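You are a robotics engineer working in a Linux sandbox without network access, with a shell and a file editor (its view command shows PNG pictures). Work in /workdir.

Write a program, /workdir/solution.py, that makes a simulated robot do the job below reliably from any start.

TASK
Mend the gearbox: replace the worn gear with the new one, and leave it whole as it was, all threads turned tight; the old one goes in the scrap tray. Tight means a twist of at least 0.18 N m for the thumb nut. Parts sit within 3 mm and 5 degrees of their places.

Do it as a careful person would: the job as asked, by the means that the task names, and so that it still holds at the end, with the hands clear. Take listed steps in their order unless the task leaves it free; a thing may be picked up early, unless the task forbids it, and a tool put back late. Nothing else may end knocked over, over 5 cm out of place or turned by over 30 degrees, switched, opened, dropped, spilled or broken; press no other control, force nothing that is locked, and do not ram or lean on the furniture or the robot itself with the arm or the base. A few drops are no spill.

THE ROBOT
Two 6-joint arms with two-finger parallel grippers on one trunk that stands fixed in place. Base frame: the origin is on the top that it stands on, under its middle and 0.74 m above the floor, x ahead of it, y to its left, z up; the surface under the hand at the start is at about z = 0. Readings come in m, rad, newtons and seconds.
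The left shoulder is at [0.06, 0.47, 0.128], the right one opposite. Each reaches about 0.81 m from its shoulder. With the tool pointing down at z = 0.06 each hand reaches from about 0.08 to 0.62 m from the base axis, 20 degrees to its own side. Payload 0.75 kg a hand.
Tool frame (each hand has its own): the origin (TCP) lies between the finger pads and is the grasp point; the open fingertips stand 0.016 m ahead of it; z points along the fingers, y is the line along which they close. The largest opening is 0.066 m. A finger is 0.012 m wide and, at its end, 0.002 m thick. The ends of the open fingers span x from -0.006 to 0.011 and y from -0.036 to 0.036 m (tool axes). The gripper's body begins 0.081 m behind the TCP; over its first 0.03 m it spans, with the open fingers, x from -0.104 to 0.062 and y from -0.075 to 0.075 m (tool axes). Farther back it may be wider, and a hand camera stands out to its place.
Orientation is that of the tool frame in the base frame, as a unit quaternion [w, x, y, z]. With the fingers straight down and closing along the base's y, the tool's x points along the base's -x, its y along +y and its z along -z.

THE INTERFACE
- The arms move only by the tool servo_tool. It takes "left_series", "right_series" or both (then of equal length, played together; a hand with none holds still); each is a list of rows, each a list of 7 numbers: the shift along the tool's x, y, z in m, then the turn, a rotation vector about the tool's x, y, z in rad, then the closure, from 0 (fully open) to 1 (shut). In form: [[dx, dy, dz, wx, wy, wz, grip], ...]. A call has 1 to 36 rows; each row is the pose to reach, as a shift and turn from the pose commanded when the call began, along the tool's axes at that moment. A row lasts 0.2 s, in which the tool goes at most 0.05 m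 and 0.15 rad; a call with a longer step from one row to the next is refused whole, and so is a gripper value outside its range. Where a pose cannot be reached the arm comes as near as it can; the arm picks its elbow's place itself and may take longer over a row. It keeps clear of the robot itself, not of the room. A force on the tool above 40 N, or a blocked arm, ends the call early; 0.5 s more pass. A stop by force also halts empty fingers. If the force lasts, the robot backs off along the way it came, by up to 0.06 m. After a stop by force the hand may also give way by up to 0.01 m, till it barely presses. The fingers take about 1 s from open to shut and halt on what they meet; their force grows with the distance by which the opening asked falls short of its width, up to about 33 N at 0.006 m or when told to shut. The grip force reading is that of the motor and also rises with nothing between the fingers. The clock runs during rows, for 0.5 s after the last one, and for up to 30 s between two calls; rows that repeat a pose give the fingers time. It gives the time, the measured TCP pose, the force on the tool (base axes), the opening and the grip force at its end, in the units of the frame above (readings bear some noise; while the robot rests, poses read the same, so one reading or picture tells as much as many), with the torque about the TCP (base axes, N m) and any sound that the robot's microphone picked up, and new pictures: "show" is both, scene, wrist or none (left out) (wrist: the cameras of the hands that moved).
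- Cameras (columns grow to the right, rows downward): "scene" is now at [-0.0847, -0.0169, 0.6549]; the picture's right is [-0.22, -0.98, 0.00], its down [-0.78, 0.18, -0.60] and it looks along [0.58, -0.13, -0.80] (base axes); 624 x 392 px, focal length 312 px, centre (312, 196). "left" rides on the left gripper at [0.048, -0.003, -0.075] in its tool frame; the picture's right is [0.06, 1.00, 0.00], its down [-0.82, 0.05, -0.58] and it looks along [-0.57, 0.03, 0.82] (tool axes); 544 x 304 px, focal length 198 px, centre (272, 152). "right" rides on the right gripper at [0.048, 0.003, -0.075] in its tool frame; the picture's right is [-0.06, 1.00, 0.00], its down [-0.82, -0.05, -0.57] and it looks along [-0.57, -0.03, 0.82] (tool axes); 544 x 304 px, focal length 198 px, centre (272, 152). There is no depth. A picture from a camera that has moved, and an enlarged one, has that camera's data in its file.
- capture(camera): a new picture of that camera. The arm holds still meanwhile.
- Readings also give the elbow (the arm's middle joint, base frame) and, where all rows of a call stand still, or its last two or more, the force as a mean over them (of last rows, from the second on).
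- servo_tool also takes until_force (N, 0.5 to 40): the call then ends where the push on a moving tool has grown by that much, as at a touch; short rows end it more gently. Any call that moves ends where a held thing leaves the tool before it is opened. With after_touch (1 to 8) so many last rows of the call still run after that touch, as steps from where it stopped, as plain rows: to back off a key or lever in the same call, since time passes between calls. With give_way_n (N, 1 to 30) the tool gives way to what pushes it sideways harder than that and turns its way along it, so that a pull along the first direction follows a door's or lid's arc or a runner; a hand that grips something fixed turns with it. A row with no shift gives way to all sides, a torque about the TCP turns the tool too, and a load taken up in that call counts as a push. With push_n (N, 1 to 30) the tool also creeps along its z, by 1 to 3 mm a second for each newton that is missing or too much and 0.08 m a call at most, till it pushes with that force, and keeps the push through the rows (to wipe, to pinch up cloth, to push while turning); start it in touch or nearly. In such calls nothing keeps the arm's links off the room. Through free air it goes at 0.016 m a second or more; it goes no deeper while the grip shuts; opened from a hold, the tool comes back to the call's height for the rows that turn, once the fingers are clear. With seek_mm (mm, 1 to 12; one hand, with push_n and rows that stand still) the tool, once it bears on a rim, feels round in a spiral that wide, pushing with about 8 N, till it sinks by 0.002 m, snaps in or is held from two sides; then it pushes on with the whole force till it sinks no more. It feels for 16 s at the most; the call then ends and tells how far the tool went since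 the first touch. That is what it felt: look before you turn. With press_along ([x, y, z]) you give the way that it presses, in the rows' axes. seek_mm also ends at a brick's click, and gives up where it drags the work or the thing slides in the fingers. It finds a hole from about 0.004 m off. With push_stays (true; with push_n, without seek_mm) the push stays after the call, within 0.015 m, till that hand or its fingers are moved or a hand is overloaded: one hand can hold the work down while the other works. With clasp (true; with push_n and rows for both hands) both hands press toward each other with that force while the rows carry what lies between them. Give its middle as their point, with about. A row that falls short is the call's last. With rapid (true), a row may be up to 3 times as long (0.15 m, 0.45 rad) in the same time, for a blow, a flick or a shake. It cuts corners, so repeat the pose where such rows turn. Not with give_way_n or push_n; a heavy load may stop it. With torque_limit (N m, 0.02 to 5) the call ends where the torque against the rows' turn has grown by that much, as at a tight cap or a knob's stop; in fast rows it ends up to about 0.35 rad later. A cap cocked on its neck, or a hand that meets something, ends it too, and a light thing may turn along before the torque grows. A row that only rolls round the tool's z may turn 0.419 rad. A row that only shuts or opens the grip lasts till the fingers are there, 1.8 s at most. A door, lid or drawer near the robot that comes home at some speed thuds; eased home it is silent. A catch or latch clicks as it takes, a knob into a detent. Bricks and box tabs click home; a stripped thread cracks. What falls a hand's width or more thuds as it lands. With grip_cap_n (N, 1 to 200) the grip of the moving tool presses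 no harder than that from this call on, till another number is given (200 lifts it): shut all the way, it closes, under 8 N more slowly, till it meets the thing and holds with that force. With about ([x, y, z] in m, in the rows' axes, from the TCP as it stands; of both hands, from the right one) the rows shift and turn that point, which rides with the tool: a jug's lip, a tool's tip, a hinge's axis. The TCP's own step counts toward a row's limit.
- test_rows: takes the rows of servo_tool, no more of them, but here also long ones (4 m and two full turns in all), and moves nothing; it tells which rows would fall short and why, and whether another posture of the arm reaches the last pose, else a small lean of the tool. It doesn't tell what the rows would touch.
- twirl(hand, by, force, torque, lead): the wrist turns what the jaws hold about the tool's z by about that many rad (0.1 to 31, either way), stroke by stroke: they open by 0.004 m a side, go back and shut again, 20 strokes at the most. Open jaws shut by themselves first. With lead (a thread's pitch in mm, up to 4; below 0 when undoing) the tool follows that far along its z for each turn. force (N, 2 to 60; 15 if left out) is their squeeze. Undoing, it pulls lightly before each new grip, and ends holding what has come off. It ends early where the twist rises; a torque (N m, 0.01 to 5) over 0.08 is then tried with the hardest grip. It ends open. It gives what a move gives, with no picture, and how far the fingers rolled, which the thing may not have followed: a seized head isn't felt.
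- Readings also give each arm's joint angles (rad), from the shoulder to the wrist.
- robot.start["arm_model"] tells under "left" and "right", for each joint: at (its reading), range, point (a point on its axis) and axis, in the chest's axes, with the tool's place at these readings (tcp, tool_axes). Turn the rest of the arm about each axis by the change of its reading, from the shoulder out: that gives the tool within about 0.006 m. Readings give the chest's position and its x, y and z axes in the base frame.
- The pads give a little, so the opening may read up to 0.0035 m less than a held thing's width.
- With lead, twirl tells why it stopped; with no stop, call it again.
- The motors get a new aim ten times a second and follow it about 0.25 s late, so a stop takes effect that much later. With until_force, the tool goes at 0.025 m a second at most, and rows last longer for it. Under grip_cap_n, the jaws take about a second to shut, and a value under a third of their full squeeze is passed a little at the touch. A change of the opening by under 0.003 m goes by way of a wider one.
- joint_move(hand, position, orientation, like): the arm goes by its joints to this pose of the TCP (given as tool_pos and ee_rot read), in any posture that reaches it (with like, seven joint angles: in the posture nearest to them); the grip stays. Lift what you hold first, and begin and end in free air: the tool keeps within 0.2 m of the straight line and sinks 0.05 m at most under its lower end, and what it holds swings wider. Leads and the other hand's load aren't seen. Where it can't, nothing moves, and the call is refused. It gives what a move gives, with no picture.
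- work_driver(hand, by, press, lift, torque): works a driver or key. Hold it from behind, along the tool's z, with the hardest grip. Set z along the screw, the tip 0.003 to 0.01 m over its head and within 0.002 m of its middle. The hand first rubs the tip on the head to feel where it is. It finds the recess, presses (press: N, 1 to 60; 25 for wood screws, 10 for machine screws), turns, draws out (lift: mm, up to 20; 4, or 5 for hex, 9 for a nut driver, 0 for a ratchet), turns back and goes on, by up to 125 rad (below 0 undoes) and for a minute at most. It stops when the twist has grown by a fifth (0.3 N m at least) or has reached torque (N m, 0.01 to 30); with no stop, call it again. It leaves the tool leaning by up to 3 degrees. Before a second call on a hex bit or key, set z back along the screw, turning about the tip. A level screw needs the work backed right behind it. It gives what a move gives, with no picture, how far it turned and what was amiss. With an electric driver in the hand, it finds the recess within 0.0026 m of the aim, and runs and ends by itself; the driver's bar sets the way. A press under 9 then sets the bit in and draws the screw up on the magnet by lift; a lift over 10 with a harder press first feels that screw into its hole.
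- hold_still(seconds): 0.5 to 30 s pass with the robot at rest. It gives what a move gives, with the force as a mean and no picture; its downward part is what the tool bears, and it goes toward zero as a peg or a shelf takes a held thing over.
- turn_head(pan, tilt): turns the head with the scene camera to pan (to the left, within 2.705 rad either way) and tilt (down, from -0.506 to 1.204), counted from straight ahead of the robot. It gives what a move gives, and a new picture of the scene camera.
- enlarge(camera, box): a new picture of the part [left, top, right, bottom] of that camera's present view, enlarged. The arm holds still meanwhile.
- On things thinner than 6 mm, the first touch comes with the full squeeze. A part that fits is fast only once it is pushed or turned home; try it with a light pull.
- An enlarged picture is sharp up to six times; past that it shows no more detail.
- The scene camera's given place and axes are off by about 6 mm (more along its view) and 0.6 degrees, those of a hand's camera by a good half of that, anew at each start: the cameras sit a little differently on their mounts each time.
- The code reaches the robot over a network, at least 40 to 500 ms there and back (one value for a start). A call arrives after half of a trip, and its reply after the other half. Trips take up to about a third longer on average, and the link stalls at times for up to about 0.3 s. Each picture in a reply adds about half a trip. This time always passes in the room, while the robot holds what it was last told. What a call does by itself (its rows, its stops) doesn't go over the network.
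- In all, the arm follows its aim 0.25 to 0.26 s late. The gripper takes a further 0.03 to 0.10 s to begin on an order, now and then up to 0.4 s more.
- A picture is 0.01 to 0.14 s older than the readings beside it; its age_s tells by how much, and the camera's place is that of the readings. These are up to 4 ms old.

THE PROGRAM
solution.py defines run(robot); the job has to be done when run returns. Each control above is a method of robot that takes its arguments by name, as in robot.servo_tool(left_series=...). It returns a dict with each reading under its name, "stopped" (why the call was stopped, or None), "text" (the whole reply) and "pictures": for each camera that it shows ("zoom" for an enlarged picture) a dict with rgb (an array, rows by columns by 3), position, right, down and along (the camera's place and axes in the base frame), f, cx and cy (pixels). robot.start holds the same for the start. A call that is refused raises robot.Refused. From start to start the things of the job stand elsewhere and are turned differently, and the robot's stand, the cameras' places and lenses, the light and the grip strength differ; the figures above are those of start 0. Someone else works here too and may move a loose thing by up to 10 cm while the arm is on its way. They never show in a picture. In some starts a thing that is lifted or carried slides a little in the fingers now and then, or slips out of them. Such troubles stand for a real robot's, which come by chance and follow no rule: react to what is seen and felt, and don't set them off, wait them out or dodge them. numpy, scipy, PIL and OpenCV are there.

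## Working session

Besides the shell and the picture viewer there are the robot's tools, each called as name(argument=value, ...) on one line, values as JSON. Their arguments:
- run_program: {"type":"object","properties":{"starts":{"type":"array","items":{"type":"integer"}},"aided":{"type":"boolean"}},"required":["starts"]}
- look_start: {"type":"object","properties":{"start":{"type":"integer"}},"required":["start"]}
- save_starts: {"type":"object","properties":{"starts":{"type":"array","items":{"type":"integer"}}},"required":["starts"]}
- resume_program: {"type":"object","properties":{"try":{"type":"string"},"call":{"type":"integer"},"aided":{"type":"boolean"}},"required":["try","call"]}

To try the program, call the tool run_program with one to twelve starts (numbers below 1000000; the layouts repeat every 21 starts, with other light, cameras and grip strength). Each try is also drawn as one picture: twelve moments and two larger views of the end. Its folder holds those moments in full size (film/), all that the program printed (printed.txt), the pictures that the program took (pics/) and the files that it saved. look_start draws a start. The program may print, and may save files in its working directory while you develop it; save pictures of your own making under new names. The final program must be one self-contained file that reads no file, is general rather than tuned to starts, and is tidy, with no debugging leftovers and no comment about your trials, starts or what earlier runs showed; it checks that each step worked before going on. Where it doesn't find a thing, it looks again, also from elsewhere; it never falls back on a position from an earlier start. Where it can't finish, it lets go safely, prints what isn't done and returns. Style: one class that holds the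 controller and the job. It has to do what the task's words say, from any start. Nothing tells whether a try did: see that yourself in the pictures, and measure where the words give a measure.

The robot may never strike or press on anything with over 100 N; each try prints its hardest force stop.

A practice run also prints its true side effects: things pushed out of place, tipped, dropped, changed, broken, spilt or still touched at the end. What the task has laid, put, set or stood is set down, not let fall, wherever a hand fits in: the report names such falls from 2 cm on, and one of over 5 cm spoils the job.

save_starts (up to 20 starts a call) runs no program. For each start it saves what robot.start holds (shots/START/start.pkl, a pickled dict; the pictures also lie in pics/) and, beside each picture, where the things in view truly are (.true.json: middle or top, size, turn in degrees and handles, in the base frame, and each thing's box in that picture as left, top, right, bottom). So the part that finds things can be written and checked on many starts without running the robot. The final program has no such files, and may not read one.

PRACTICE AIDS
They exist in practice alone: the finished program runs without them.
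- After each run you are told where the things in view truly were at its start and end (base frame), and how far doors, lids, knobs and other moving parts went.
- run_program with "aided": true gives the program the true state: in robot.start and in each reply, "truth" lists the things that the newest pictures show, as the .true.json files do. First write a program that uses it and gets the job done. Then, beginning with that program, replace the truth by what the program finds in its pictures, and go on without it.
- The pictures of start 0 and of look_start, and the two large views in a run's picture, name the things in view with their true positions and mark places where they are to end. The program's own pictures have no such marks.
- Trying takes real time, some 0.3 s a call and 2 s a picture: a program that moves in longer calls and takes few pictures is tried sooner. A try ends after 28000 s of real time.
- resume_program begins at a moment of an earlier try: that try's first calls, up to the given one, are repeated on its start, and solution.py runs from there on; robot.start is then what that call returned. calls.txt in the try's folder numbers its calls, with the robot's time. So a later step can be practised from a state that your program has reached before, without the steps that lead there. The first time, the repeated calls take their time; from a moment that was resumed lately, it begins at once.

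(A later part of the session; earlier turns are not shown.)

run_program(starts=[42,56,59,81], aided=true)

```text
start 42: the program ran to its end; ended at 1093 s after 876 calls; force stops 0; side effects: drive nut on the floor; picture: runs/030_start42/film.png
truly, at the start (base frame, m): gear middle [0.204, 0.034, 0.013], turned -172.0 degrees; gear cover middle [0.389, 0.049, 0.035], turned 135.0 degrees; thumb nut middle [0.389, 0.049, 0.066], turned 135.0 degrees; scrap tray top [0.541, -0.136, 0.004], turned 118.0 degrees; leaflet middle [0.202, -0.226, 0.133], turned 136.0 degrees; paper cup middle [0.279, -0.039, 0.056], turned 120.0 degrees; drive housing middle [0.418, 0.02, 0.036], turned 135.0 degrees; scrap tray middle [0.541, -0.136, 0.014], turned 118.0 degrees
truly, at the end (base frame, m): brass pinion middle [0.413, 0.026, 0.039], turned 135.0 degrees; gear middle [0.48, 0.1, 0.013], turned -55.0 degrees; blue double gear middle [0.296, -0.116, 0.018], turned -7.0 degrees; gear cover middle [0.381, 0.211, 0.023], turned 141.0 degrees; worn gear middle [0.382, 0.066, 0.041], turned 58.0 degrees; scrap tray top [0.541, -0.136, 0.004], turned 118.0 degrees; drive housing middle [0.418, 0.02, 0.036], turned 135.0 degrees; scrap tray middle [0.541, -0.136, 0.014], turned 118.0 degrees; paper cup middle [0.273, -0.04, 0.056], turned 116.0 degrees; leaflet middle [0.202, -0.226, 0.133], turned 136.0 degrees
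Trying again, as injected drop.
Trying again, as injected drop.
Trying again, as oracle failed.
Trying again, as oracle failed.
Trying again, as oracle failed.
thumb nut failed oracle failed
Trying again, as injected drop.
Trying again, as injected drop.
Trying again, as injected drop.
Trying again, as oracle failed.
Trying again, as oracle failed.
Trying again, as oracle failed.
Trying again, as oracle failed.
double gear failed oracle failed
Trying again, as injected drop.
Trying again, as oracle failed.
Trying again, as oracle failed.
Trying again, as oracle failed.
Trying again, as oracle failed.
worn gear failed oracle failed
Trying again, as injected drop.
Trying again, as injected drop.
Trying again, as again.

start 56: the program crashed; ended at 715 s after 512 calls; force stops 0; side effects: none; picture: runs/030_start56/film.png
truly, at the start (base frame, m): gear middle [0.126, 0.098, 0.013], turned -102.0 degrees; gear cover middle [0.354, 0.085, 0.035], turned 135.0 degrees; thumb nut middle [0.354, 0.085, 0.066], turned 135.0 degrees; scrap tray top [0.573, -0.088, 0.004], turned 161.0 degrees; paper cup middle [0.244, -0.004, 0.056], turned 120.0 degrees; drive housing middle [0.383, 0.055, 0.036], turned 135.0 degrees; leaflet middle [0.175, -0.253, 0.133], turned 156.0 degrees; scrap tray middle [0.573, -0.088, 0.014], turned 161.0 degrees
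truly, at the end (base frame, m): 
Trying again, as injected drop.
Trying again, as injected drop.
Trying again, as injected drop.
Trying again, as injected drop.
Trying again, as injected drop.
Trying again, as oracle failed.
Trying again, as oracle failed.
Trying again, as oracle failed.
Trying again, as oracle failed.
double gear failed oracle failed
Trying again, as injected drop.
Traceback (most recent call last):
  File "solution.py", line 1765, in run
    try: s.attempt(s.redo, name, list(rng.uniform(0.004, 0.09, 2)))
         ~~~~~~~~~^^^^^^^^^^^^^^^^^^^^^^^^^^^^^^^^^^^^^^^^^^^^^^^^^
  File "solution.py", line 1756, in attempt
    r = super().attempt(logged, *a); s.keep(step.__name__ + ''.join(map(str, a[:1])).replace(' ', '')); return r
  File "solution.py", line 1527, in attempt
    return step(*arguments)
  File "solution.py", line 1751, in logged
    try: return step(*a)
                ~~~~^^^^
  File "solution.py", line 1736, in redo
    s.seek(name); s.pick('left', name)
    ~~~~~~^^^^^^
  File "solution.py", line 1633, in seek
    super().seek(name)
    ~~~~~~~~~~~~^^^^^^
  File "solution.py", line 868, in seek
    if not self.find_by_hand(hand, name, self.lost[name]):
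           ~~~~~~~~~~~~~~~~~^^^^^^^^^^^^^^^^^^^^^^^^^^^^^
  File "solution.py", line 844, in find_by_hand
    return self.find(name, self.map_table(self.look(hand)), hand, point)
           ~~~~~~~~~^^^^^^^^^^^^^^^^^^^^^^^^^^^^^^^^^^^^^^^^^^^^^^^^^^^^
  File "solution.py", line 1721, in find
    s.tell(TN[name]); r = s.find_by_hand(camera, name, s.true_spot(name)); s.record = True
                                                       ~~~~~~~~~~~^^^^^^
  File "solution.py", line 1727, in true_spot
    T = s.robot.truth; c = np.array(T[TN[name]]['centre']); h = T['drive housing']
                                    ~^^^^^^^^^^
KeyError: 'worn gear'

start 59: the program ran to its end; ended at 1504 s after 880 calls; force stops 0; side effects: none; picture: runs/030_start59/film.png
truly, at the start (base frame, m): gear middle [0.267, 0.212, 0.02], turned -47.0 degrees; gear cover middle [0.389, 0.049, 0.035], turned 135.0 degrees; thumb nut middle [0.389, 0.049, 0.066], turned 135.0 degrees; scrap tray top [0.549, -0.146, 0.004], turned 120.0 degrees; paper cup middle [0.279, -0.039, 0.056], turned 120.0 degrees; leaflet middle [0.184, -0.22, 0.133], turned 136.0 degrees; drive housing middle [0.418, 0.02, 0.036], turned 135.0 degrees; scrap tray middle [0.549, -0.146, 0.014], turned 120.0 degrees
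truly, at the end (base frame, m): brass pinion middle [0.413, 0.026, 0.039], turned 134.0 degrees; gear middle [0.193, 0.178, 0.013], turned 50.0 degrees; blue double gear middle [0.466, 0.129, 0.018], turned -178.0 degrees; gear cover middle [0.343, 0.243, 0.023], turned 144.0 degrees; thumb nut middle [0.426, 0.161, 0.008], turned -142.0 degrees; worn gear middle [0.135, 0.027, 0.013], turned 175.0 degrees; scrap tray top [0.549, -0.146, 0.004], turned 120.0 degrees; paper cup middle [0.279, -0.039, 0.056], turned 120.0 degrees; drive housing middle [0.418, 0.02, 0.036], turned 135.0 degrees; leaflet middle [0.184, -0.22, 0.133], turned 136.0 degrees
Trying again, as injected drop.
Trying again, as injected drop.
Trying again, as injected drop.
Trying again, as injected drop.
Trying again, as injected drop.
Trying again, as the double gear is not where it was.
Trying again, as the double gear is not where it was.
Trying again, as the double gear is not where it was.
Trying again, as the double gear is not where it was.
double gear failed the double gear is not where it was
Trying again, as injected drop.
Trying again, as injected drop.
Trying again, as injected drop.
Trying again, as injected drop.
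Trying again, as the new gear is not where it was.
Trying again, as the new gear is not where it was.
Trying again, as the new gear is not where it was.
new gear failed again

start 81: the program ran to its end; ended at 873 s after 768 calls; force stops 0; side effects: drive double on the floor; picture: runs/030_start81/film.png
truly, at the start (base frame, m): gear middle [0.45, 0.109, 0.013], turned 11.0 degrees; gear cover middle [0.354, 0.085, 0.035], turned 135.0 degrees; thumb nut middle [0.354, 0.085, 0.066], turned 135.0 degrees; scrap tray top [0.498, -0.127, 0.004], turned 167.0 degrees; paper cup middle [0.244, -0.004, 0.056], turned 120.0 degrees; drive housing middle [0.383, 0.055, 0.036], turned 135.0 degrees; scrap tray middle [0.498, -0.127, 0.014], turned 167.0 degrees; leaflet middle [0.183, -0.268, 0.133], turned 145.0 degrees
truly, at the end (base frame, m): brass pinion middle [0.377, 0.06, 0.039], turned 135.0 degrees; gear middle [0.342, 0.097, 0.041], turned 52.0 degrees; blue double gear middle [1.598, 0.248, -0.722], turned 175.0 degrees; gear cover middle [0.176, 0.16, 0.023], turned 108.0 degrees; thumb nut middle [0.354, 0.203, 0.008], turned -149.0 degrees; worn gear middle [0.104, 0.044, 0.013], turned 68.0 degrees; scrap tray top [0.498, -0.127, 0.004], turned 167.0 degrees; drive housing middle [0.382, 0.055, 0.036], turned 136.0 degrees; paper cup middle [0.257, -0.015, 0.056], turned 99.0 degrees; scrap tray middle [0.498, -0.127, 0.014], turned 167.0 degrees; leaflet middle [0.183, -0.268, 0.133], turned 145.0 degrees
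Trying again, as injected drop.
Trying again, as injected drop.
Trying again, as injected drop.
Trying again, as injected drop.
Trying again, as injected drop.
Trying again, as injected drop.
Trying again, as oracle failed.
Trying again, as oracle failed.
Trying again, as oracle failed.
double gear failed oracle failed
Trying again, as injected drop.
Trying again, as injected drop.
Trying again, as injected drop.
Trying again, as oracle failed.
Trying again, as oracle failed.
Trying again, as oracle failed.
Trying again, as oracle failed.
new gear failed oracle failed
```

```bash
cd /workdir; wc -l src/*.py; ls runs | tail -20; cat src/a_head.py
```

```text
  221 src/a_head.py
  299 src/b_arm.py
  189 src/c_eye.py
  215 src/d_survey.py
  632 src/e_job.py
  200 src/z_dev.py
 1756 total
024_start101
025_start0
025_start34
026_start19
026_start26
026_start27
026_start30
027_start19
027_start27
028_start1
028_start14
028_start17
028_start18
029_start56
029_start59
029_start81
030_start42
030_start56
030_start59
030_start81
"""Replaces the worn gear of a gearbox and closes the gearbox again."""
import cv2
import numpy as np
from numpy.linalg import inv, norm
from scipy.spatial import ConvexHull
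from scipy.spatial.transform import Rotation

UP = np.array([0.0, 0.0, 1.0])
FLIP = np.diag([1.0, -1.0, -1.0, 1.0])
DARK, ANY, LINE = 1, 0, 2  # Kinds of edge: darker inside, any step, thin dark line.


def frame(place=(0, 0, 0), turn=(0, 0, 0)):
    pose = np.eye(4)
    pose[:3, :3], pose[:3, 3] = Rotation.from_rotvec(turn).as_matrix(), place
    return pose


def spin(angle):
    return frame(turn=angle * UP)


def shifted(pose, shift):
    return frame(shift) @ pose


def apply(pose, points):
    return np.asarray(points, float) @ pose[:3, :3].T + pose[:3, 3]


def offset(goal, pose):
    """The shift and the rotation vector, in base axes, that take pose to goal."""
    return np.concatenate([goal[:3, 3] - pose[:3, 3], cv2.Rodrigues(goal[:3, :3] @ pose[:3, :3].T)[0][:, 0]])


def moved(pose, step):
    result = frame(pose[:3, 3] + step[:3], step[3:])
    result[:3, :3] = result[:3, :3] @ pose[:3, :3]
    return result


def yaw(pose):
    return np.arctan2(pose[1, 0], pose[0, 0])


def tilt(pose):
    return np.arccos(np.clip(pose[2, 2], -1, 1))


def wrap(angle, period=2 * np.pi):
    return (angle + period / 2) % period - period / 2


def chain(corners, step, kind):
    """Edge samples (point, tangent, kind) along a line of corners."""
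    rows = []
    for a, b in zip(np.array(corners[:-1], float), np.array(corners[1:], float)):
        count = max(1, round(norm(b - a) / step))
        rows += [[*(a + (b - a) * (i + 0.5) / count), *((b - a) / norm(b - a)), kind] for i in range(count)]
    return np.array(rows)


def loop(corners, z, step, kind=ANY):
    return chain([(x, y, z) for x, y in [*corners, corners[0]]], step, kind)


def oblong(x0, x1, y):
    return [(x0, -y), (x1, -y), (x1, y), (x0, y)]


def star(count, profile, x=0.0):
    """An outline that repeats a profile of (radius, sideways offset) count times round (x, 0)."""
    return [(x + r * np.cos(a) - s * np.sin(a), r * np.sin(a) + s * np.cos(a))
            for a in np.arange(count) * 2 * np.pi / count for r, s in profile]


def ring(radius, z, x=0.0, count=24, kind=ANY):
    return loop(star(count, [(radius / np.cos(np.pi / count), 0)], x), z, 1.0, kind)


def placed(pose, edges):
    return np.c_[apply(pose, edges[:, :3]), edges[:, 3:6] @ pose[:3, :3].T, edges[:, 6]]


def prism(corners, z0, z1):
    return np.array([(x, y, z) for x, y in corners for z in (z0, z1)])


def drum(radius, z0, z1, x=0.0):
    return prism(star(12, [(radius, 0)], x), z0, z1)


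def faces(points):
    """The planes that bound a convex solid, with a level one that blunts any ridge at its top."""
    return np.unique(np.vstack([ConvexHull(points).equations, (*UP, -points[:, 2].max())]).round(6), axis=0)


def project(view, points):
    local = (np.asarray(points, float) - view["pose"][:3, 3]) @ view["pose"][:3, :3]
    return view["centre"] + view["f"] * local[..., :2] / np.maximum(local[..., 2:], 1e-3)


def sample(image, pixels):
    """Values of an image at rows of pixel positions; zero outside it."""
    return cv2.remap(image, (pixels - 0.5).astype(np.float32), None, cv2.INTER_LINEAR)


TEETH = star(22, [(0.01935, -0.00145), (0.0212, -0.0012), (0.0233, -0.0004),
                  (0.0233, 0.0004), (0.0212, 0.0012), (0.01935, 0.00145)])
LOBES = np.array(star(12, [(0.0134, 0), (0.01185, 0.00317)]))
LID = [(x, y, 0.046) for x, y in oblong(-0.0642, 0.0642, 0.029)]
LEANS = (0, 0.3, np.pi, 2.35, 0.8)  # The tilts at which a round part comes to rest; the last three after a fall.
GEAR = dict(
    edges=[ring(0.0075, 0.026, count=36), ring(0.0032, 0.026), ring(0.0076, 0.010)],
    teeth=[loop(TEETH, 0.010, 0.002)],
    under=[loop(TEETH, 0, 0.002), ring(0.0032, 0)],
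    solids=[drum(0.0235, 0, 0.010), drum(0.0077, 0.010, 0.026)],
    seat=(0.034, 0, 0.018), entry=0.0315, pitch=np.pi / 11, width=0.015, hold=(0.002, 0, 0.029), radius=0.024,
    middle=0.01, rim=(0.015, 0.045), leans=LEANS)

# Each part in its own frame: the origin is the middle of its underside. The seat is its place in the
# housing, entry the height above that at which its bore meets the shaft, hold the point where the tool grips it,
# and rim the tool's height and the width for gripping it when it has toppled.
PARTS = {
    "thumb nut": dict(
        edges=[ring(0.0034, 0.016)],
        teeth=[loop(0.955 * LOBES, 0.016, 0.0012), loop(LOBES, 0.005, 0.0012)],
        under=[loop(LOBES, 0.005, 0.0012), ring(0.007, 0), ring(0.003, 0)],
        solids=[drum(0.0122, 0.005, 0.015), drum(0.007, 0, 0.005)],
        seat=(0, 0, 0.058), entry=0.0133, pitch=np.pi / 6, width=0.026, hold=(0, 0, 0.019), radius=0.013,
        tint=(-1.15, -0.01, 0.02), middle=0.01, rim=(0.0205, 0.026), leans=LEANS),
    "cover": dict(
        edges=[chain((LID + LID)[i:i + 2], 0.002, ANY if i % 2 else DARK) for i in range(4)] + [ring(0.004, 0.046)],
        teeth=[],
        under=[loop(oblong(-0.064, 0.064, 0.029), z, 0.002) for z in (0, 0.046)],
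        solids=[prism(oblong(-0.064, 0.064, 0.029), 0, 0.046)],
        seat=(0, 0, 0.012), entry=0.015, pitch=np.pi, width=0.058, hold=(0, 0, 0.045), radius=0.071,
        tint=(-0.9, -0.03, 0.09), middle=0.023, rim=(0.033, 0.058), leans=LEANS[:3]),
    "double gear": dict(
        edges=[ring(0.0084, 0.036, count=36), ring(0.0032, 0.0362), ring(0.0086, 0.0226)],
        teeth=[loop(TEETH, 0.0226, 0.002)],
        under=[loop(TEETH, 0.013, 0.002), ring(0.0032, 0)],
        solids=[drum(0.0135, 0, 0.013), drum(0.0235, 0.013, 0.0226), drum(0.0087, 0.0226, 0.036)],
        seat=(0, 0, 0.018), entry=0.0533, pitch=np.pi / 11, width=0.017, hold=(0.002, 0, 0.0415), radius=0.024,
        tint=(-0.68, -0.26, 0.48), middle=0.02, rim=(0.028, 0.045), leans=LEANS),
    "worn gear": dict(GEAR, tint=(-0.9, 0.2, -0.26)),
    "new gear": dict(GEAR, tint=(-0.15, 0, 0)),
}

# The housing's origin lies on the table under the stud; its x points away from the motor.
HOUSING = dict(
    edges=[loop(oblong(-0.0599, 0.0599, 0.0247), 0.0138, 0.002, LINE),
           loop(oblong(-0.155, 0.072, 0.036), 0.0105, 0.004, DARK),
           ring(0.0064, 0.046, -0.034), ring(0.0018, 0.050, -0.034, 16),
           ring(0.0018, 0.050, 0.034, 16), ring(0.002, 0.0718, 0, 16)],
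    solids=[prism(oblong(-0.155, 0.072, 0.036), 0, 0.0102), drum(0.022, -0.152, -0.068, 0.035)[:, ::-1],
            drum(0.0135, 0.031, 0.041, -0.034), drum(0.0065, 0.016, 0.046, -0.034),
            drum(0.003, 0.016, 0.072), drum(0.003, 0.016, 0.050, 0.034)],
    tint=(-0.8, -0.02, 0.05), middle=0.02, pitch=2 * np.pi)
GEARBOX = dict(
    edges=[HOUSING["edges"][1]] + [placed(frame(PARTS[name]["seat"]), rows) for name in ("cover", "thumb nut")
                                   for rows in PARTS[name]["teeth"] or PARTS[name]["edges"][:4]],
    solids=HOUSING["solids"][:2] + [PARTS[name]["solids"][0] + PARTS[name]["seat"] for name in ("cover", "thumb nut")],
    tint=(-1.1, -0.03, 0.09), middle=0.04, pitch=2 * np.pi)
TRAY = dict(
    edges=[loop(oblong(-0.0545, 0.0545, 0.0445), 0.028, 0.003)],
    solids=[prism(oblong(-0.055, 0.055, 0.045), 0, 0.028)],
    tint=(-0.73, 0.85, 0), middle=0.014, pitch=np.pi)
CUP = dict(
    edges=[ring(0.0435, 0.112, count=48), ring(0.03, 0, count=36)],
    solids=[np.vstack([drum(0.031, 0, 0), drum(0.046, 0.112, 0.112)])],
    tint=(-0.95, 0.15, -0.2), middle=0.045, pitch=0.0)
BLOCK = dict(
    edges=[loop(oblong(-0.0295, 0.0295, 0.0295), 0.008, 0.002)],
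    solids=[prism(oblong(-0.0295, 0.0295, 0.0295), 0, 0.008), drum(0.004, 0.008, 0.03)],
    tint=(-0.42, 0.18, -0.26), middle=0.010, pitch=np.pi / 2)
BOARD = [(-0.21, -0.0965, 0.0), (0.21, -0.0965, 0.0), (0.21, 0.06, 0.265), (-0.21, 0.06, 0.265)]
LEAFLET = dict(
    edges=[chain(BOARD + BOARD[:1], 0.006, ANY)],
    solids=[np.vstack([BOARD, (-0.21, 0.0965, 0), (0.21, 0.0965, 0)])],
    tint=(-0.2, 0, 0), middle=0.11, pitch=2 * np.pi)
SHAPES = {**PARTS, "housing": HOUSING, "gearbox": GEARBOX, "tray": TRAY, "cup": CUP, "block": BLOCK, "leaflet": LEAFLET,
          "trunk": dict(solids=[drum(0.05, 0, 0.03), np.vstack([drum(0.025, 0.03, 0.03), drum(0.025, 0.5, 0.5, -0.12)])])}

# The table's plane in cells of 2 mm.
GRID = np.dstack(np.broadcast_arrays(np.arange(0.76, -0.06, -0.002)[:, None], np.arange(0.44, -0.56, -0.002), 0.0))


class GearboxMender:
    """Controls both arms and the cameras, and does the job with them."""

    HANDS = ("left", "right")
    JOINTS = [0, 1, 3, 4, 5, 6]
    PLAY = np.array([4.0, 13.0, 4.0, 2.0, 1.5, 4.0]) * 1e-3  # How far friction keeps each joint behind its aim.
    OPENING = 0.066
    PADS = frame((0.002, 0, 0.010))
    TRIES = 9
    TOPPLED = 0.55  # From this tilt on, a part is gripped by its rim and set upright.
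    TWIST = 0.28  # N m beyond the wrist's friction: well over what counts as tight, well under what strips the thread.

    def __init__(self, robot):
        self.robot, self.troubles = robot, (RuntimeError, np.linalg.LinAlgError, robot.Refused)
        self.random = np.random.default_rng(0)
        self.arms = {hand: self.describe_arm(hand) for hand in self.HANDS}
        self.lenses = {name: self.as_view(picture) for name, picture in robot.start["pictures"].items()}
        self.q, self.reading = {}, {}
        self.note(robot.start)
        for hand, arm in self.arms.items():
            arm["mount"] = inv(self.tool(hand)) @ self.lenses[hand]["pose"]
            self.trust_reading(hand)
        self.hulls = {name: [faces(points) for points in shape["solids"]] for name, shape in SHAPES.items()}
        self.place = {"trunk": frame()}  # Where each thing that is not in a hand was last seen.
        self.held = {}  # For each hand that holds a part: its name and its pose in the tool frame.
        self.fitted = dict.fromkeys(["worn gear", "double gear", "cover", "thumb nut"], 0.0)  # Height above the seat.
        self.pan, self.scene_shift = None, np.zeros(3)
        self.pulled = np.zeros(3)  # How far the robot has moved the gearbox.
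        self.lost = {}  # Where each lost thing was last known to be.
        self.idle_twist = []  # Torque readings while the nut turned freely.
        self.turned = dict.fromkeys(PARTS, 0.0)  # How each part is, or is to be, turned in the housing.
        self.toothed = None  # The gear in the housing whose teeth were last measured.
```

```bash
cd /workdir; cat src/b_arm.py src/c_eye.py
```

```text
    # ---------------------------------------------------------------- arm model

    def describe_arm(self, hand):
        start = self.robot.start
        model = start["arm_model"][hand]
        at, limits, points, axes = (np.array(model[key])[self.JOINTS] for key in ("at", "range", "point", "axis"))
        tool = frame(np.add(model["tcp"], start["chest position"]),
                     Rotation.from_matrix(np.transpose(model["tool_axes"])).as_rotvec())
        return dict(at=at, limits=limits.T, points=points + start["chest position"], tool=tool,
                    axes=axes / norm(axes, axis=1)[:, None], closure=0.0, width=0.0, lag=np.zeros(6), mount_fit=0.4,
                    error=np.zeros(9), doubt=np.diag([0.04] * 6 + [0.004] * 3) ** 2)

    def forward(self, hand, q):
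        """The tool's pose, its Jacobian and the joints' places for these joint angles."""
        arm = self.arms[hand]
        turns = Rotation.from_rotvec(arm["axes"] * (q - arm["at"])[:, None]).as_matrix()
        link, points, axes = np.eye(4), [], []
        for point, axis, turn in zip(arm["points"], arm["axes"], turns):
            points.append(link[:3, :3] @ point + link[:3, 3])
            axes.append(link[:3, :3] @ axis)
            link[:3, :3] = link[:3, :3] @ turn
            link[:3, 3] = points[-1] - link[:3, :3] @ point
        pose, points, axes = link @ arm["tool"], np.array(points), np.array(axes).T
        levers = (pose[:3, 3] - points).T
        return pose, np.vstack([axes[[1, 2, 0]] * levers[[2, 0, 1]] - axes[[2, 0, 1]] * levers[[1, 2, 0]], axes]), points

    def inverse(self, hand, goal, q):
        low, high = self.arms[hand]["limits"] + [[0, 0, 0.25, 0, 0, -9], [0, 0, 0, 0, 0, 9]]
        for _ in range(30):
            pose, jacobian, _ = self.forward(hand, q)
            miss = offset(goal, pose)
            if np.abs(miss).max() < 1e-5:
                break
            step = np.linalg.solve(jacobian.T @ jacobian + 1e-5 * np.eye(6), jacobian.T @ miss)
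            q = np.clip(q + step * min(1, 0.4 / np.abs(step).max()), low, high)
        return q

    def tool(self, hand, q=None):
        """Where the tool truly is at these joint readings, as far as the cameras have told."""
        error = self.arms[hand]["error"]
        return shifted(self.forward(hand, (self.q[hand] if q is None else q) + error[:6])[0], error[6:])

    def joints_for(self, hand, goal, near=None):
        """The joint readings that put the tool at goal, or as near as it comes."""
        arm = self.arms[hand]
        seed = arm["at"] if near is None else near
        q = self.inverse(hand, shifted(goal, -arm["error"][6:]), seed + arm["error"][:6]) - arm["error"][:6]
        if near is None:
            q[5] = wrap(q[5])
        return np.clip(q, *arm["limits"])

    def reaches(self, hand, goal):
        if norm(apply(goal, (0, 0, -0.2)) - self.arms[hand]["error"][6:] - self.shoulder(hand)) > 0.607:
            return False
        return np.abs(offset(goal, self.tool(hand, self.joints_for(hand, goal)))).max() < 0.001

    def learn_error(self, hand, rows, miss, noise, point):
        """Kalman update of the joints' offsets from some rows of the offset of a point fixed to the tool."""
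        arm = self.arms[hand]
        pose, jacobian, _ = self.forward(hand, self.q[hand] + arm["error"][:6])
        jacobian[:3] += np.cross(jacobian[3:].T, point - pose[:3, 3]).T
        effect = np.hstack([jacobian, np.eye(6, 3)])[rows]
        gain = arm["doubt"] @ effect.T @ inv(effect @ arm["doubt"] @ effect.T + np.diag(noise) ** 2)
        arm["error"] += gain @ miss
        arm["doubt"] -= gain @ effect @ arm["doubt"]

    def trust_reading(self, hand):
        """Whatever the tool's true lean, its place is within some millimetres of the reading."""
        place = self.tool(hand)[:3, 3]
        self.learn_error(hand, [0, 1, 2], self.forward(hand, self.q[hand])[0][:3, 3] - place, [0.006] * 3, place)

    def shoulder(self, hand):
        return self.arms[hand]["points"][1]

    def outward(self, hand, point):
        way = (point - self.shoulder(hand)) * (1, 1, 0)
        return way / norm(way)

    def facing(self, hand, point):
        """The level frame at a point whose x points at the shoulder, as the unrolled tool's x does."""
        way = self.outward(hand, point)
        return frame(point, np.arctan2(-way[1], -way[0]) * UP)

    def leaned(self, hand, pose, angle):
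        """The tool's pose with the fingers leaned away from the shoulder, about their pads."""
        turn = angle * np.cross(self.outward(hand, pose[:3, 3]), UP)
        return moved(pose @ self.PADS, np.r_[0, 0, 0, turn]) @ inv(self.PADS)

    def clearance(self, hand, q, skip=(), tips=True):
        """How far the arm stays from the table and the known things on it; with tips, also the fingertips and their load."""
        pose, (_, shoulder, elbow, _, wrist, _) = self.tool(hand, q), self.forward(hand, q)[2]
        bend = moved(frame(), np.r_[0, 0, 0, -0.197 * np.cross(UP, self.outward(hand, wrist))])
        corner = shoulder + 0.98 * apply(bend, elbow - shoulder)
        links = [(shoulder, corner, 0.022), (corner, elbow, 0.035), (elbow, wrist, 0.03),
                 (wrist, apply(pose, (0, 0, -0.11)), 0.035)]
        side = max(self.gap(hand), 0.03) / 2
        body = [(-0.094, 0, -0.095), (-0.094, 0, -0.125), (-0.055, 0, -0.095), (0.052, 0, -0.085)]
        body += [(x, y, -0.095) for x in (-0.02, 0.02) for y in (-0.065, -0.03, 0.03, 0.065)]
        body += [(0.003, s * (side + y), z) for s in (-1, 1) for y, z in ((0.012, -0.05), (0.002, -0.02))]
        body += [(0.003, s * (side - 0.006), 0.004) for s in (-1, 1) if tips]
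        balls = [np.c_[np.linspace(a, b, 10), np.full(10, radius)] for a, b, radius in links]
        balls.append(np.c_[apply(pose, body), np.full(len(body), 0.012)])
        if tips and hand in self.held:
            name, grasp = self.held[hand]
            corners = np.vstack(PARTS[name]["solids"])
            corners = apply(pose @ grasp, np.vstack([corners * (x, 1, 1) for x in (0, 0.5, 1)]))
            balls.append(np.c_[corners, np.zeros(len(corners))])
        balls = np.vstack(balls)
        room = np.minimum(self.distances(balls[:, :3], self.place.keys() - set(skip)), balls[:, 2] + 0.02)
        return (room - balls[:, 3]).min()

    def distances(self, points, names):
        room = np.ones(len(points))
        for name in names:
            local = apply(inv(self.place[name]), points)
            for planes in self.hulls[name]:
                room = np.minimum(room, (local @ planes[:, :3].T + planes[:, 3]).max(1))
        return room

    # ---------------------------------------------------------------- motion

    def note(self, reply):
        self.reading = reply
        for hand in self.HANDS:
            w, x, y, z = reply[hand + "_ee_rot"]
            pose = frame(reply[hand + "_tool_pos"], Rotation.from_quat([x, y, z, w]).as_rotvec())
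            self.q[hand] = self.inverse(hand, pose, np.array(reply[hand + "_joint angles"])[self.JOINTS])

    def gap(self, hand):
        return self.reading[hand + "_finger_gap"]

    def play(self, hand, path, touch=False, **options):
        """Runs through joint readings, aiming ahead of each joint by as much as its friction holds it back.

        With touch, the tool may be held short by something, and is then known to press on it."""
        arm, lag = self.arms[hand], np.zeros(6)
        path = list(path)
        while path:
            start = self.q[hand]
            last, aim, rows = start, start + arm["lag"], []
            origin, reached = inv(self.forward(hand, aim)[0]), np.zeros(6)
            while path and len(rows) < 30:
                going = np.abs(path[0] - last) > 0.15 * self.PLAY + 2e-4
                lag = np.where(going, np.sign(path[0] - last) * self.PLAY, lag)
                last = np.where(going, path.pop(0), last)
                step = offset(origin @ self.forward(hand, last + lag)[0], np.eye(4))
                if norm(step[3:]) > 2.6 and rows:
                    path.insert(0, last)
                    break
                count = int(max(norm((step - reached)[:3]) / 0.048, norm((step - reached)[3:]) / 0.145)) + 1
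                rows += [[*row, arm["closure"]] for row in np.linspace(reached, step, count + 1)[1:].tolist()]
                aim, reached = last + lag, step
            self.note(self.robot.servo_tool(**{hand + "_series": rows}, **options))
            arm["lag"] = aim - self.q[hand]
            if self.reading["stopped"]:
                arm["lag"] = np.zeros(6)
                return False
            if not touch:
                went = np.abs(self.q[hand] - start) > 0.003
                arm["lag"] = np.where(went, lag, np.clip(arm["lag"], -self.PLAY, self.PLAY))
        return True

    def line(self, hand, q, goal, step):
        """Joint readings along a straight line from q to goal, easing in and out."""
        start = self.tool(hand, q)
        way = offset(goal, start)
        count = int(1.5 * max(norm(way[:3]) / step, norm(way[3:]) / 0.11)) + 1
        path = [q]
        for share in np.linspace(0, 1, count + 1)[1:]:
            path.append(self.joints_for(hand, moved(start, way * share ** 2 * (3 - 2 * share)), path[-1]))
        return path[1:]

    def swing(self, hand, start, end):
        """Joint readings along an even change of all joints, easing in and out."""
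        poses = [self.tool(hand, q) for q in np.linspace(start, end, 13)]
        steps = np.array([offset(b, a) for a, b in zip(poses, poses[1:])])
        count = int(18 * max(norm(steps[:, :3], axis=1).max() / 0.035, norm(steps[:, 3:], axis=1).max() / 0.125)) + 1
        return [start + (end - start) * share ** 2 * (3 - 2 * share) for share in np.linspace(0, 1, count + 1)[1:]]

    def slide(self, hand, goal, step=0.02, **options):
        return self.play(hand, self.line(hand, self.q[hand], goal, step), **options)

    def rise(self, hand, height, step=0.02, **options):
        return self.slide(hand, shifted(self.tool(hand), height * UP), step, **options)

    def lifted(self, hand, q, height):
        """The joint readings with the tool raised to a height, and leaned as far as its reach demands."""
        pose = self.tool(hand, q)
        if height <= pose[2, 3]:
            return q
        for lean in np.arange(0, 1.3, 0.1):
            goal = self.leaned(hand, shifted(pose, (height - pose[2, 3]) * UP), lean)
            if self.reaches(hand, goal):
                break
        return self.joints_for(hand, goal, q)

    def room_along(self, hand, corners, least):
        """The room on a way through these joint readings, or some value below least. A load is kept from over the cup."""
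        ends, room = np.array([self.tool(hand, q)[:3, 3] for q in (corners[0], corners[-1])]), 1.0
        way = np.vstack([np.linspace(a, b, int(np.abs((b - a) / (1, 1, 1, 3, 3, 5)).max() / 0.04) + 2)
                         for a, b in zip(corners, corners[1:])])
        for q in self.random.permutation(way):
            place = self.tool(hand, q)[:3, 3]
            if norm((place - ends) * (4, 4, 1), axis=1).min() > 0.03:
                room = min(room, self.clearance(hand, q))
                if hand in self.held and "cup" in self.place:
                    room = min(room, max(0.008, norm((place - self.place["cup"][:3, 3])[:2]) - 0.05))
            if room < least:
                break
        return room

    def route(self, hand, start, end):
        """The lowest way up, across and down that is clear of the things. Gives the room on it and its corners."""
        best = (-1.0, None)
        for height in np.arange(min(self.tool(hand, q)[2, 3] for q in (start, end)), 0.42, 0.015):
            a, b = self.lifted(hand, start, height), self.lifted(hand, end, height)
            for via in ([], [np.r_[b[0], a[1:]]], [np.r_[a[0], b[1:]]]):
                corners = [start, a, *via, b, end]
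                room = self.room_along(hand, corners, best[0] + 0.002)
                if room >= best[0] + 0.002:
                    best = room, corners
                if best[0] > 0.017:
                    return best
        return best

    def travel(self, hand, goal):
        room, corners = self.route(hand, self.q[hand], self.joints_for(hand, goal))
        if room < -0.008:
            raise RuntimeError(f"the {hand} arm has no free way")
        if not self.play(hand, [q for a, b in zip(corners, corners[1:]) for q in self.swing(hand, a, b)]):
            raise RuntimeError(f"the {hand} arm was stopped on its way")

    def home(self, hand):
        place = self.shoulder(hand) * (1, 0.87, 0) + (0.33, 0, 0.24 if hand == "left" else 0.34)
        return self.facing(hand, place) @ FLIP

    def retire(self, hand):
        """Takes an arm out of the way of the other one and of the scene camera."""
        if norm(offset(self.home(hand), self.tool(hand))[:3]) < 0.04:
            return
        if len(self.place) == 1:
            raised = self.lifted(hand, self.q[hand], self.home(hand)[2, 3])
            self.play(hand, self.swing(hand, self.q[hand], raised))
        self.travel(hand, self.home(hand))

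    def make_way(self, hand=None):
        """Retires the arms other than this one."""
        for other in self.HANDS:
            if other != hand:
                self.retire(other)

    def trim(self, hand, point, shift, turn=0.0, lifter=2, **options):
        """Shifts a point that rides with the tool a little: sideways by the wrist, which has little friction,
        and up or down by one more joint.

        A brief roll on the way makes the robot solve its own pose afresh, and so more exactly."""
        pose, jacobian, _ = self.forward(hand, self.q[hand] + self.arms[hand]["error"][:6])
        jacobian[:3] += np.cross(jacobian[3:].T, point - pose[:3, 3]).T
        aims, joints = ([0, 1, 2, 5], [lifter, 3, 4, 5]) if shift[2] else ([0, 1, 5], [3, 4, 5])
        step, rows = np.zeros(6), int(abs(shift[2]) / 0.004) + 1
        step[joints] = np.linalg.solve(jacobian[np.ix_(aims, joints)], np.r_[shift, 0, 0, turn][aims])
        path = self.q[hand] + np.outer(np.minimum(np.arange(1, rows + 2) / rows, 1), step)
        path[-2, 5] += 0.04
        return self.play(hand, path, **options)

    def settle(self, hand, goal, point=(0, 0, 0), leeway=0.002):
        """Brings the tool to goal, most exactly at a point given in the tool frame. Leeway is that of the height."""
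        for attempt in range(8):
            pose = self.tool(hand)
            miss, turn = apply(goal, point) - apply(pose, point), offset(goal, pose)[3:]
            miss[2] *= abs(miss[2]) > leeway * (0.75 if attempt < 4 else 2)
            if attempt < 2 and (norm(miss[:2]) > 0.004 or abs(miss[2]) > 0.008 or norm(turn[:2]) > 0.025):
                self.slide(hand, goal, 0.012)
            elif norm(miss[:2]) > 0.0008 or abs(miss[2]) > leeway or abs(turn[2]) > 0.02:
                gain = max(0.4, 1 - 0.0006 / (norm(miss[:2]) + 1e-9))
                self.trim(hand, apply(pose, point), miss * (gain, gain, 0.7), turn[2])
            else:
                break
            if self.reading["stopped"]:
                raise RuntimeError(f"the {hand} hand has met something")

    def jaws(self, hand, opening, force=None):
        """Opens the fingers to a width, or with a force shuts them on what lies between them."""
        arm = self.arms[hand]
        if np.any(np.abs(arm["lag"]) > 1.2 * self.PLAY):
            self.play(hand, [self.q[hand]])
        arm["closure"] = float(np.clip(1 - opening / self.OPENING, 0, 1))
        row = [0, 0, 0, 0, 0, 0, arm["closure"]]
        self.note(self.robot.servo_tool(**{hand + "_series": [row]}, **({"grip_cap_n": force} if force else {})))

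    def grip(self, hand, width, force):
        """Shuts the fingers. Tells whether they met something of this width."""
        self.arms[hand]["width"] = width
        self.jaws(hand, 0, force)
        return self.holds(hand)

    def holds(self, hand):
        return abs(self.gap(hand) + 0.001 - self.arms[hand]["width"]) < 0.004

    # ---------------------------------------------------------------- pictures

    @staticmethod
    def as_view(picture):
        axes = np.transpose([picture[key] for key in ("right", "down", "along")])
        rgb = picture["rgb"].astype(np.float32)
        return dict(rgb=rgb, f=picture["f"], centre=np.array([picture["cx"], picture["cy"]], float),
                    pose=frame(picture["position"], Rotation.from_matrix(axes).as_rotvec()),
                    tone=np.log(rgb.mean(2) + 12), fingers=[])

    def finger_shapes(self, hand):
        side = self.gap(hand) / 2 + 0.0004
        corners = np.array([(-0.0025, side, 0.016), (0.0075, side, 0.016), (0.0075, side + 0.002, 0.016),
                            (-0.0025, side + 0.002, 0.016), (-0.011, side, -0.045), (0.024, side + 0.016, -0.045),
                            (0.010, side, -0.045), (0.024, side + 0.03, -0.045), (-0.011, side + 0.03, -0.045)])
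        return [apply(self.tool(hand), corners * (1, s, 1)) for s in (-1, 1)]

    def look(self, camera, points=None):
        """A new picture, enlarged to what surrounds the points if any are given."""
        lens = self.lenses[camera]
        if camera in self.HANDS:
            lens["pose"] = self.tool(camera) @ self.arms[camera]["mount"]
        size = np.array(lens["tone"].shape[::-1])
        box = np.array([[0, 0], size])
        if points is not None:
            pixels = np.clip(project(lens, points), 0, size)
            half = size / 2 * np.clip((np.ptp(pixels, axis=0) / size).max(), 1 / 6, 1)
            middle = np.clip((pixels.min(0) + pixels.max(0)) / 2, half, size - half)
            box = np.array([middle - half, middle + half]).round()
        if np.ptp(box[:, 0]) > 0.9 * size[0]:
            view = self.as_view(self.robot.capture(camera=camera)["pictures"][camera])
        else:
            view = self.as_view(self.robot.enlarge(camera=camera, box=box.astype(int).ravel().tolist())["pictures"]["zoom"])
        return dict(view, pose=lens["pose"], fingers=self.finger_shapes(camera) if camera in self.HANDS else [])

    def surround(self, name, pose, margin):
        corners = apply(pose, np.vstack(SHAPES[name]["solids"]))
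        return np.vstack([corners + margin * way for way in np.vstack([np.eye(3)[:2], -np.eye(3)[:2]])])

    @staticmethod
    def unhidden(view, bodies, margin=0.0015):
        """A mask of the pixels that none of these bodies covers."""
        mask = np.ones(view["tone"].shape, np.uint8)
        mask[:2], mask[-2:], mask[:, :2], mask[:, -2:] = 0, 0, 0, 0
        for points in bodies:
            outline = cv2.convexHull(np.clip(project(view, points), -9000, 9000).astype(np.int32))
            rim = margin * view["f"] / norm(points - view["pose"][:3, 3], axis=1).max()
            cv2.fillConvexPoly(mask, outline, 0)
            cv2.polylines(mask, [outline], True, 0, int(2 * rim) + 1)
        return mask.astype(np.float32)

    @staticmethod
    def visible(edges, hulls, eye):
        """The edge samples that the thing's own solids leave in view. Only outlines keep their dark side."""
        points, seen = edges[:, :3], np.ones(len(edges), bool)
        for planes in hulls:
            height, slope = points @ planes[:, :3].T + planes[:, 3] + 0.0004, (eye - points) @ planes[:, :3].T
            crossing = -height / np.where(np.abs(slope) < 1e-9, 1e-9, slope)
            enter, leave = np.where(slope < 0, crossing, 0).max(1), np.where(slope >= 0, crossing, 1).min(1)
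            seen &= np.maximum(enter, 0) >= leave
        edges = edges.copy()
        near_side = (np.cross(edges[:, 3:6], UP) * (eye - points)).sum(1) > 0
        edges[near_side & (edges[:, 6] == DARK), 6] = ANY
        return edges[seen]

    @staticmethod
    def imaged(view, edges, pose):
        """The edge samples' pixels, their outward normals, and how far a step of the pose moves them that way."""
        points = apply(pose, edges[:, :3])
        pixels = project(view, points)
        along = project(view, points + 1e-5 * edges[:, 3:6] @ pose[:3, :3].T) - pixels
        normals = along[:, ::-1] * (-1, 1) / (norm(along, axis=1)[:, None] + 1e-12)
        push = np.stack([((project(view, points + 1e-6 * way) - pixels) * normals).sum(1) / 1e-6
                         for way in np.eye(3)], 1)
        return pixels, normals, np.hstack([push, np.cross(points - pose[:3, 3], push)])

    def search(self, view, mask, edges, pose, spread):
        """Tries many poses within spread of pose, from blurred to sharp, and gives the best matching one."""
        scale = view["f"] / norm(pose[:3, 3] - view["pose"][:3, 3])
        edges = edges[self.random.permutation(len(edges))[:160]]
        _, normals, slopes = self.imaged(view, edges, pose)
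        effect = slopes.T @ slopes / len(edges)
        coarse = max(1.2, 0.05 * scale * norm(edges[:, :3].std(0)))
        cells = np.sqrt(np.linalg.det(np.eye(6) + effect * np.outer(spread, spread) * (1.2 / coarse) ** 2))
        steps = self.random.uniform(-1, 1, (int(np.clip(10 * cells, 600, 30000)), 6)) * spread
        steps[0] = 0
        arms = edges[:, :3] @ pose[:3, :3].T
        for blur in np.geomspace(coarse, np.clip(0.0003 * scale, 0.8, coarse), 6)[[0, 0, 1, 2, 3, 4, 5]]:
            smooth = cv2.GaussianBlur(view["tone"], (0, 0), blur)
            field = np.dstack(np.gradient(smooth)[::-1]) * 2.5 * blur
            field *= (mask / (norm(field, axis=2) + 0.08))[..., None]
            score = []
            for batch in np.array_split(steps, len(steps) // 3000 + 1):
                turns = Rotation.from_rotvec(batch[:, 3:]).as_matrix().transpose(0, 2, 1)
                found = sample(field, project(view, arms @ turns + (pose[:3, 3] + batch[:, :3])[:, None]))
                across, strength = (found * normals).sum(2), np.hypot(found[..., 0], found[..., 1]) + 1e-6
                score.append(np.where(edges[:, 6] == DARK, across, 2 * across ** 2 / strength - strength).mean(1))
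            best = steps[np.argsort(-np.concatenate(score))[:30]]
            jitter = np.linalg.cholesky(inv(effect * (2 / blur) ** 2 + np.diag((4 / spread) ** 2)))
            steps = np.repeat(best, 30, 0) + self.random.normal(size=(900, 6)) @ jitter.T
            steps[::30] = best
        return moved(pose, best[0])

    @staticmethod
    def edge_offsets(view, edges, pixels, normals, reach, width):
        """For each sample, how far along its normal the nearest clear edge lies; NaN where there is none."""
        smooth = cv2.GaussianBlur(view["tone"], (0, 0), 0.7)
        across = np.arange(-reach - width, reach + width + 1)[None, :, None] * normals[:, None]
        tones = sum(sample(smooth, (pixels + side * normals[:, ::-1] * (1, -1))[:, None] + across)
                    for side in (-1.2, 0, 1.2)) / 3
        step = np.gradient(tones, axis=1)[:, width:-width]
        tones = cv2.GaussianBlur(tones, (0, 1), width * 0.35, sigmaY=1e-3)
        inner, middle, outer = tones[:, :-2 * width], tones[:, width:-width], tones[:, 2 * width:]
        groove = ((inner + outer) / 2 - middle - 0.25 * np.abs(inner - outer)) / 2
        clear = np.where(edges[:, 6:] == LINE, groove, np.where(edges[:, 6:] == DARK, step, np.abs(step)))
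        a, b, c = clear[:, :-2], clear[:, 1:-1], clear[:, 2:]
        places = np.arange(1 - reach, reach)
        peaks = np.where((b >= c) & (b > a), b, 0)
        pick = np.arange(len(edges)), np.argmax(np.minimum(peaks, 0.1) * np.exp(-(places / reach) ** 2) + 0.05 * peaks, 1)
        fine = np.clip(0.5 * (a - c)[pick] / np.minimum((a - 2 * b + c)[pick], -1e-9), -0.5, 0.5)
        return np.where(peaks[pick] > 0.012, places[pick[1]] + fine, np.nan)

    def match(self, view, edges, hulls, guess, spread, hidden=()):
        """Fits a thing's edges to a picture. Gives its pose and the share of the edges that were found there.

        Spread tells how far the guess may be off: sideways, in height, in tilt and in yaw."""
        spread = np.array(spread)[[0, 0, 1, 2, 2, 3]]
        mask = self.unhidden(view, [*view["fingers"], *hidden])

        def shown(pose):
            some = self.visible(edges, hulls, apply(inv(pose), view["pose"][:3, 3])) if hulls else edges
            return some[sample(mask, project(view, apply(pose, some[:, :3]))[None])[0] > 0.99] if len(some) else some

        some = shown(guess)
        if len(some) < 15:
            return guess, 0.0
        middle = np.r_[some[:, :3].mean(0), 0, 0, 0, 0]
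        there, back = frame(middle[:3]), frame(-middle[:3])
        pose = self.search(view, mask, some - middle, guess @ there, spread)
        scale = view["f"] / norm(pose[:3, 3] - view["pose"][:3, 3])
        for span in (0.0009, 0.0007, 0.0005, 0.0005, 0.0005):
            some, reach = shown(pose @ back) - middle, max(3, round(span * scale))
            if len(some) < 15:
                return guess, 0.0
            pixels, normals, slopes = self.imaged(view, some, pose)
            misses = self.edge_offsets(view, some, pixels, normals, reach, int(np.clip(0.0014 * scale, 2, 12)))
            found, soft, step = np.isfinite(misses), max(0.5, 0.2 * reach), np.zeros(6)
            slopes, misses, drift = slopes[found], misses[found], offset(pose, guess @ there)
            for _ in range(4):
                weighed = slopes.T * 0.3 / (soft * (1 + ((misses - slopes @ step) / soft) ** 2)) ** 2
                step = np.linalg.solve(weighed @ slopes + np.diag((2 / spread) ** 2),
                                       weighed @ misses - drift * (2 / spread) ** 2)
            pose = moved(pose, step)
        return pose @ back, np.sum(np.abs(misses - slopes @ step) < max(0.8, 0.0002 * scale)) / len(some)

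    @staticmethod
    def best(match, spreads, good):
        """The best of the matches within ever wider spreads, up to the first one that is good."""
        best = match(spreads[0])
        for spread in spreads[1:]:
            if best[1] < good:
                best = max(best, match(spread), key=lambda fit: fit[1] + 0.03 * (fit is best))
        return best

    def match_shape(self, view, name, guess, spread, hidden=()):
        shape = SHAPES[name]
        below = "under" in shape and apply(inv(guess), view["pose"][:3, 3])[2] < shape["middle"]
        edges = shape["under"] if below else shape["edges"] + shape.get("teeth", [])
        return self.match(view, np.vstack(edges), self.hulls[name], guess, spread, hidden)

    def calibrate(self, hand):
        """Finds where the hand's camera truly sits from where it sees the open fingertips, unless that is sure."""
        arm = self.arms[hand]
        if arm["mount_fit"] > 0.65:
            return
        self.jaws(hand, self.OPENING)
        side = self.OPENING / 2 + 0.0004
        tip = np.array([(0.0152, side + 0.0083, -0.012), (0.0075, side + 0.0016, 0.016), (0.0075, side, 0.016),
                        (-0.0025, side, 0.016), (-0.0054, side, -0.005)])
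        edges = np.vstack([chain(tip[i:i + 2], 0.0012, DARK) for i in (0, 2, 3)]
                          + [chain(tip[i:i + 2][::-1] * (1, -1, 1), 0.0012, DARK) for i in (0, 2, 3)])
        pose = self.tool(hand)
        view = self.look(hand, apply(pose, [(x, y, 0.005) for x in (-0.03, 0.03) for y in (-0.052, 0.052)]))
        view["fingers"] = []
        seen, share = self.best(lambda spread: self.match(view, edges, None, pose, spread),
                                [(reach, reach, 0.008, 0.008) for reach in (0.008, 0.011, 0.014)], 0.8)
        if share > arm["mount_fit"]:
            arm.update(mount=inv(seen) @ pose @ arm["mount"], mount_fit=share)
```

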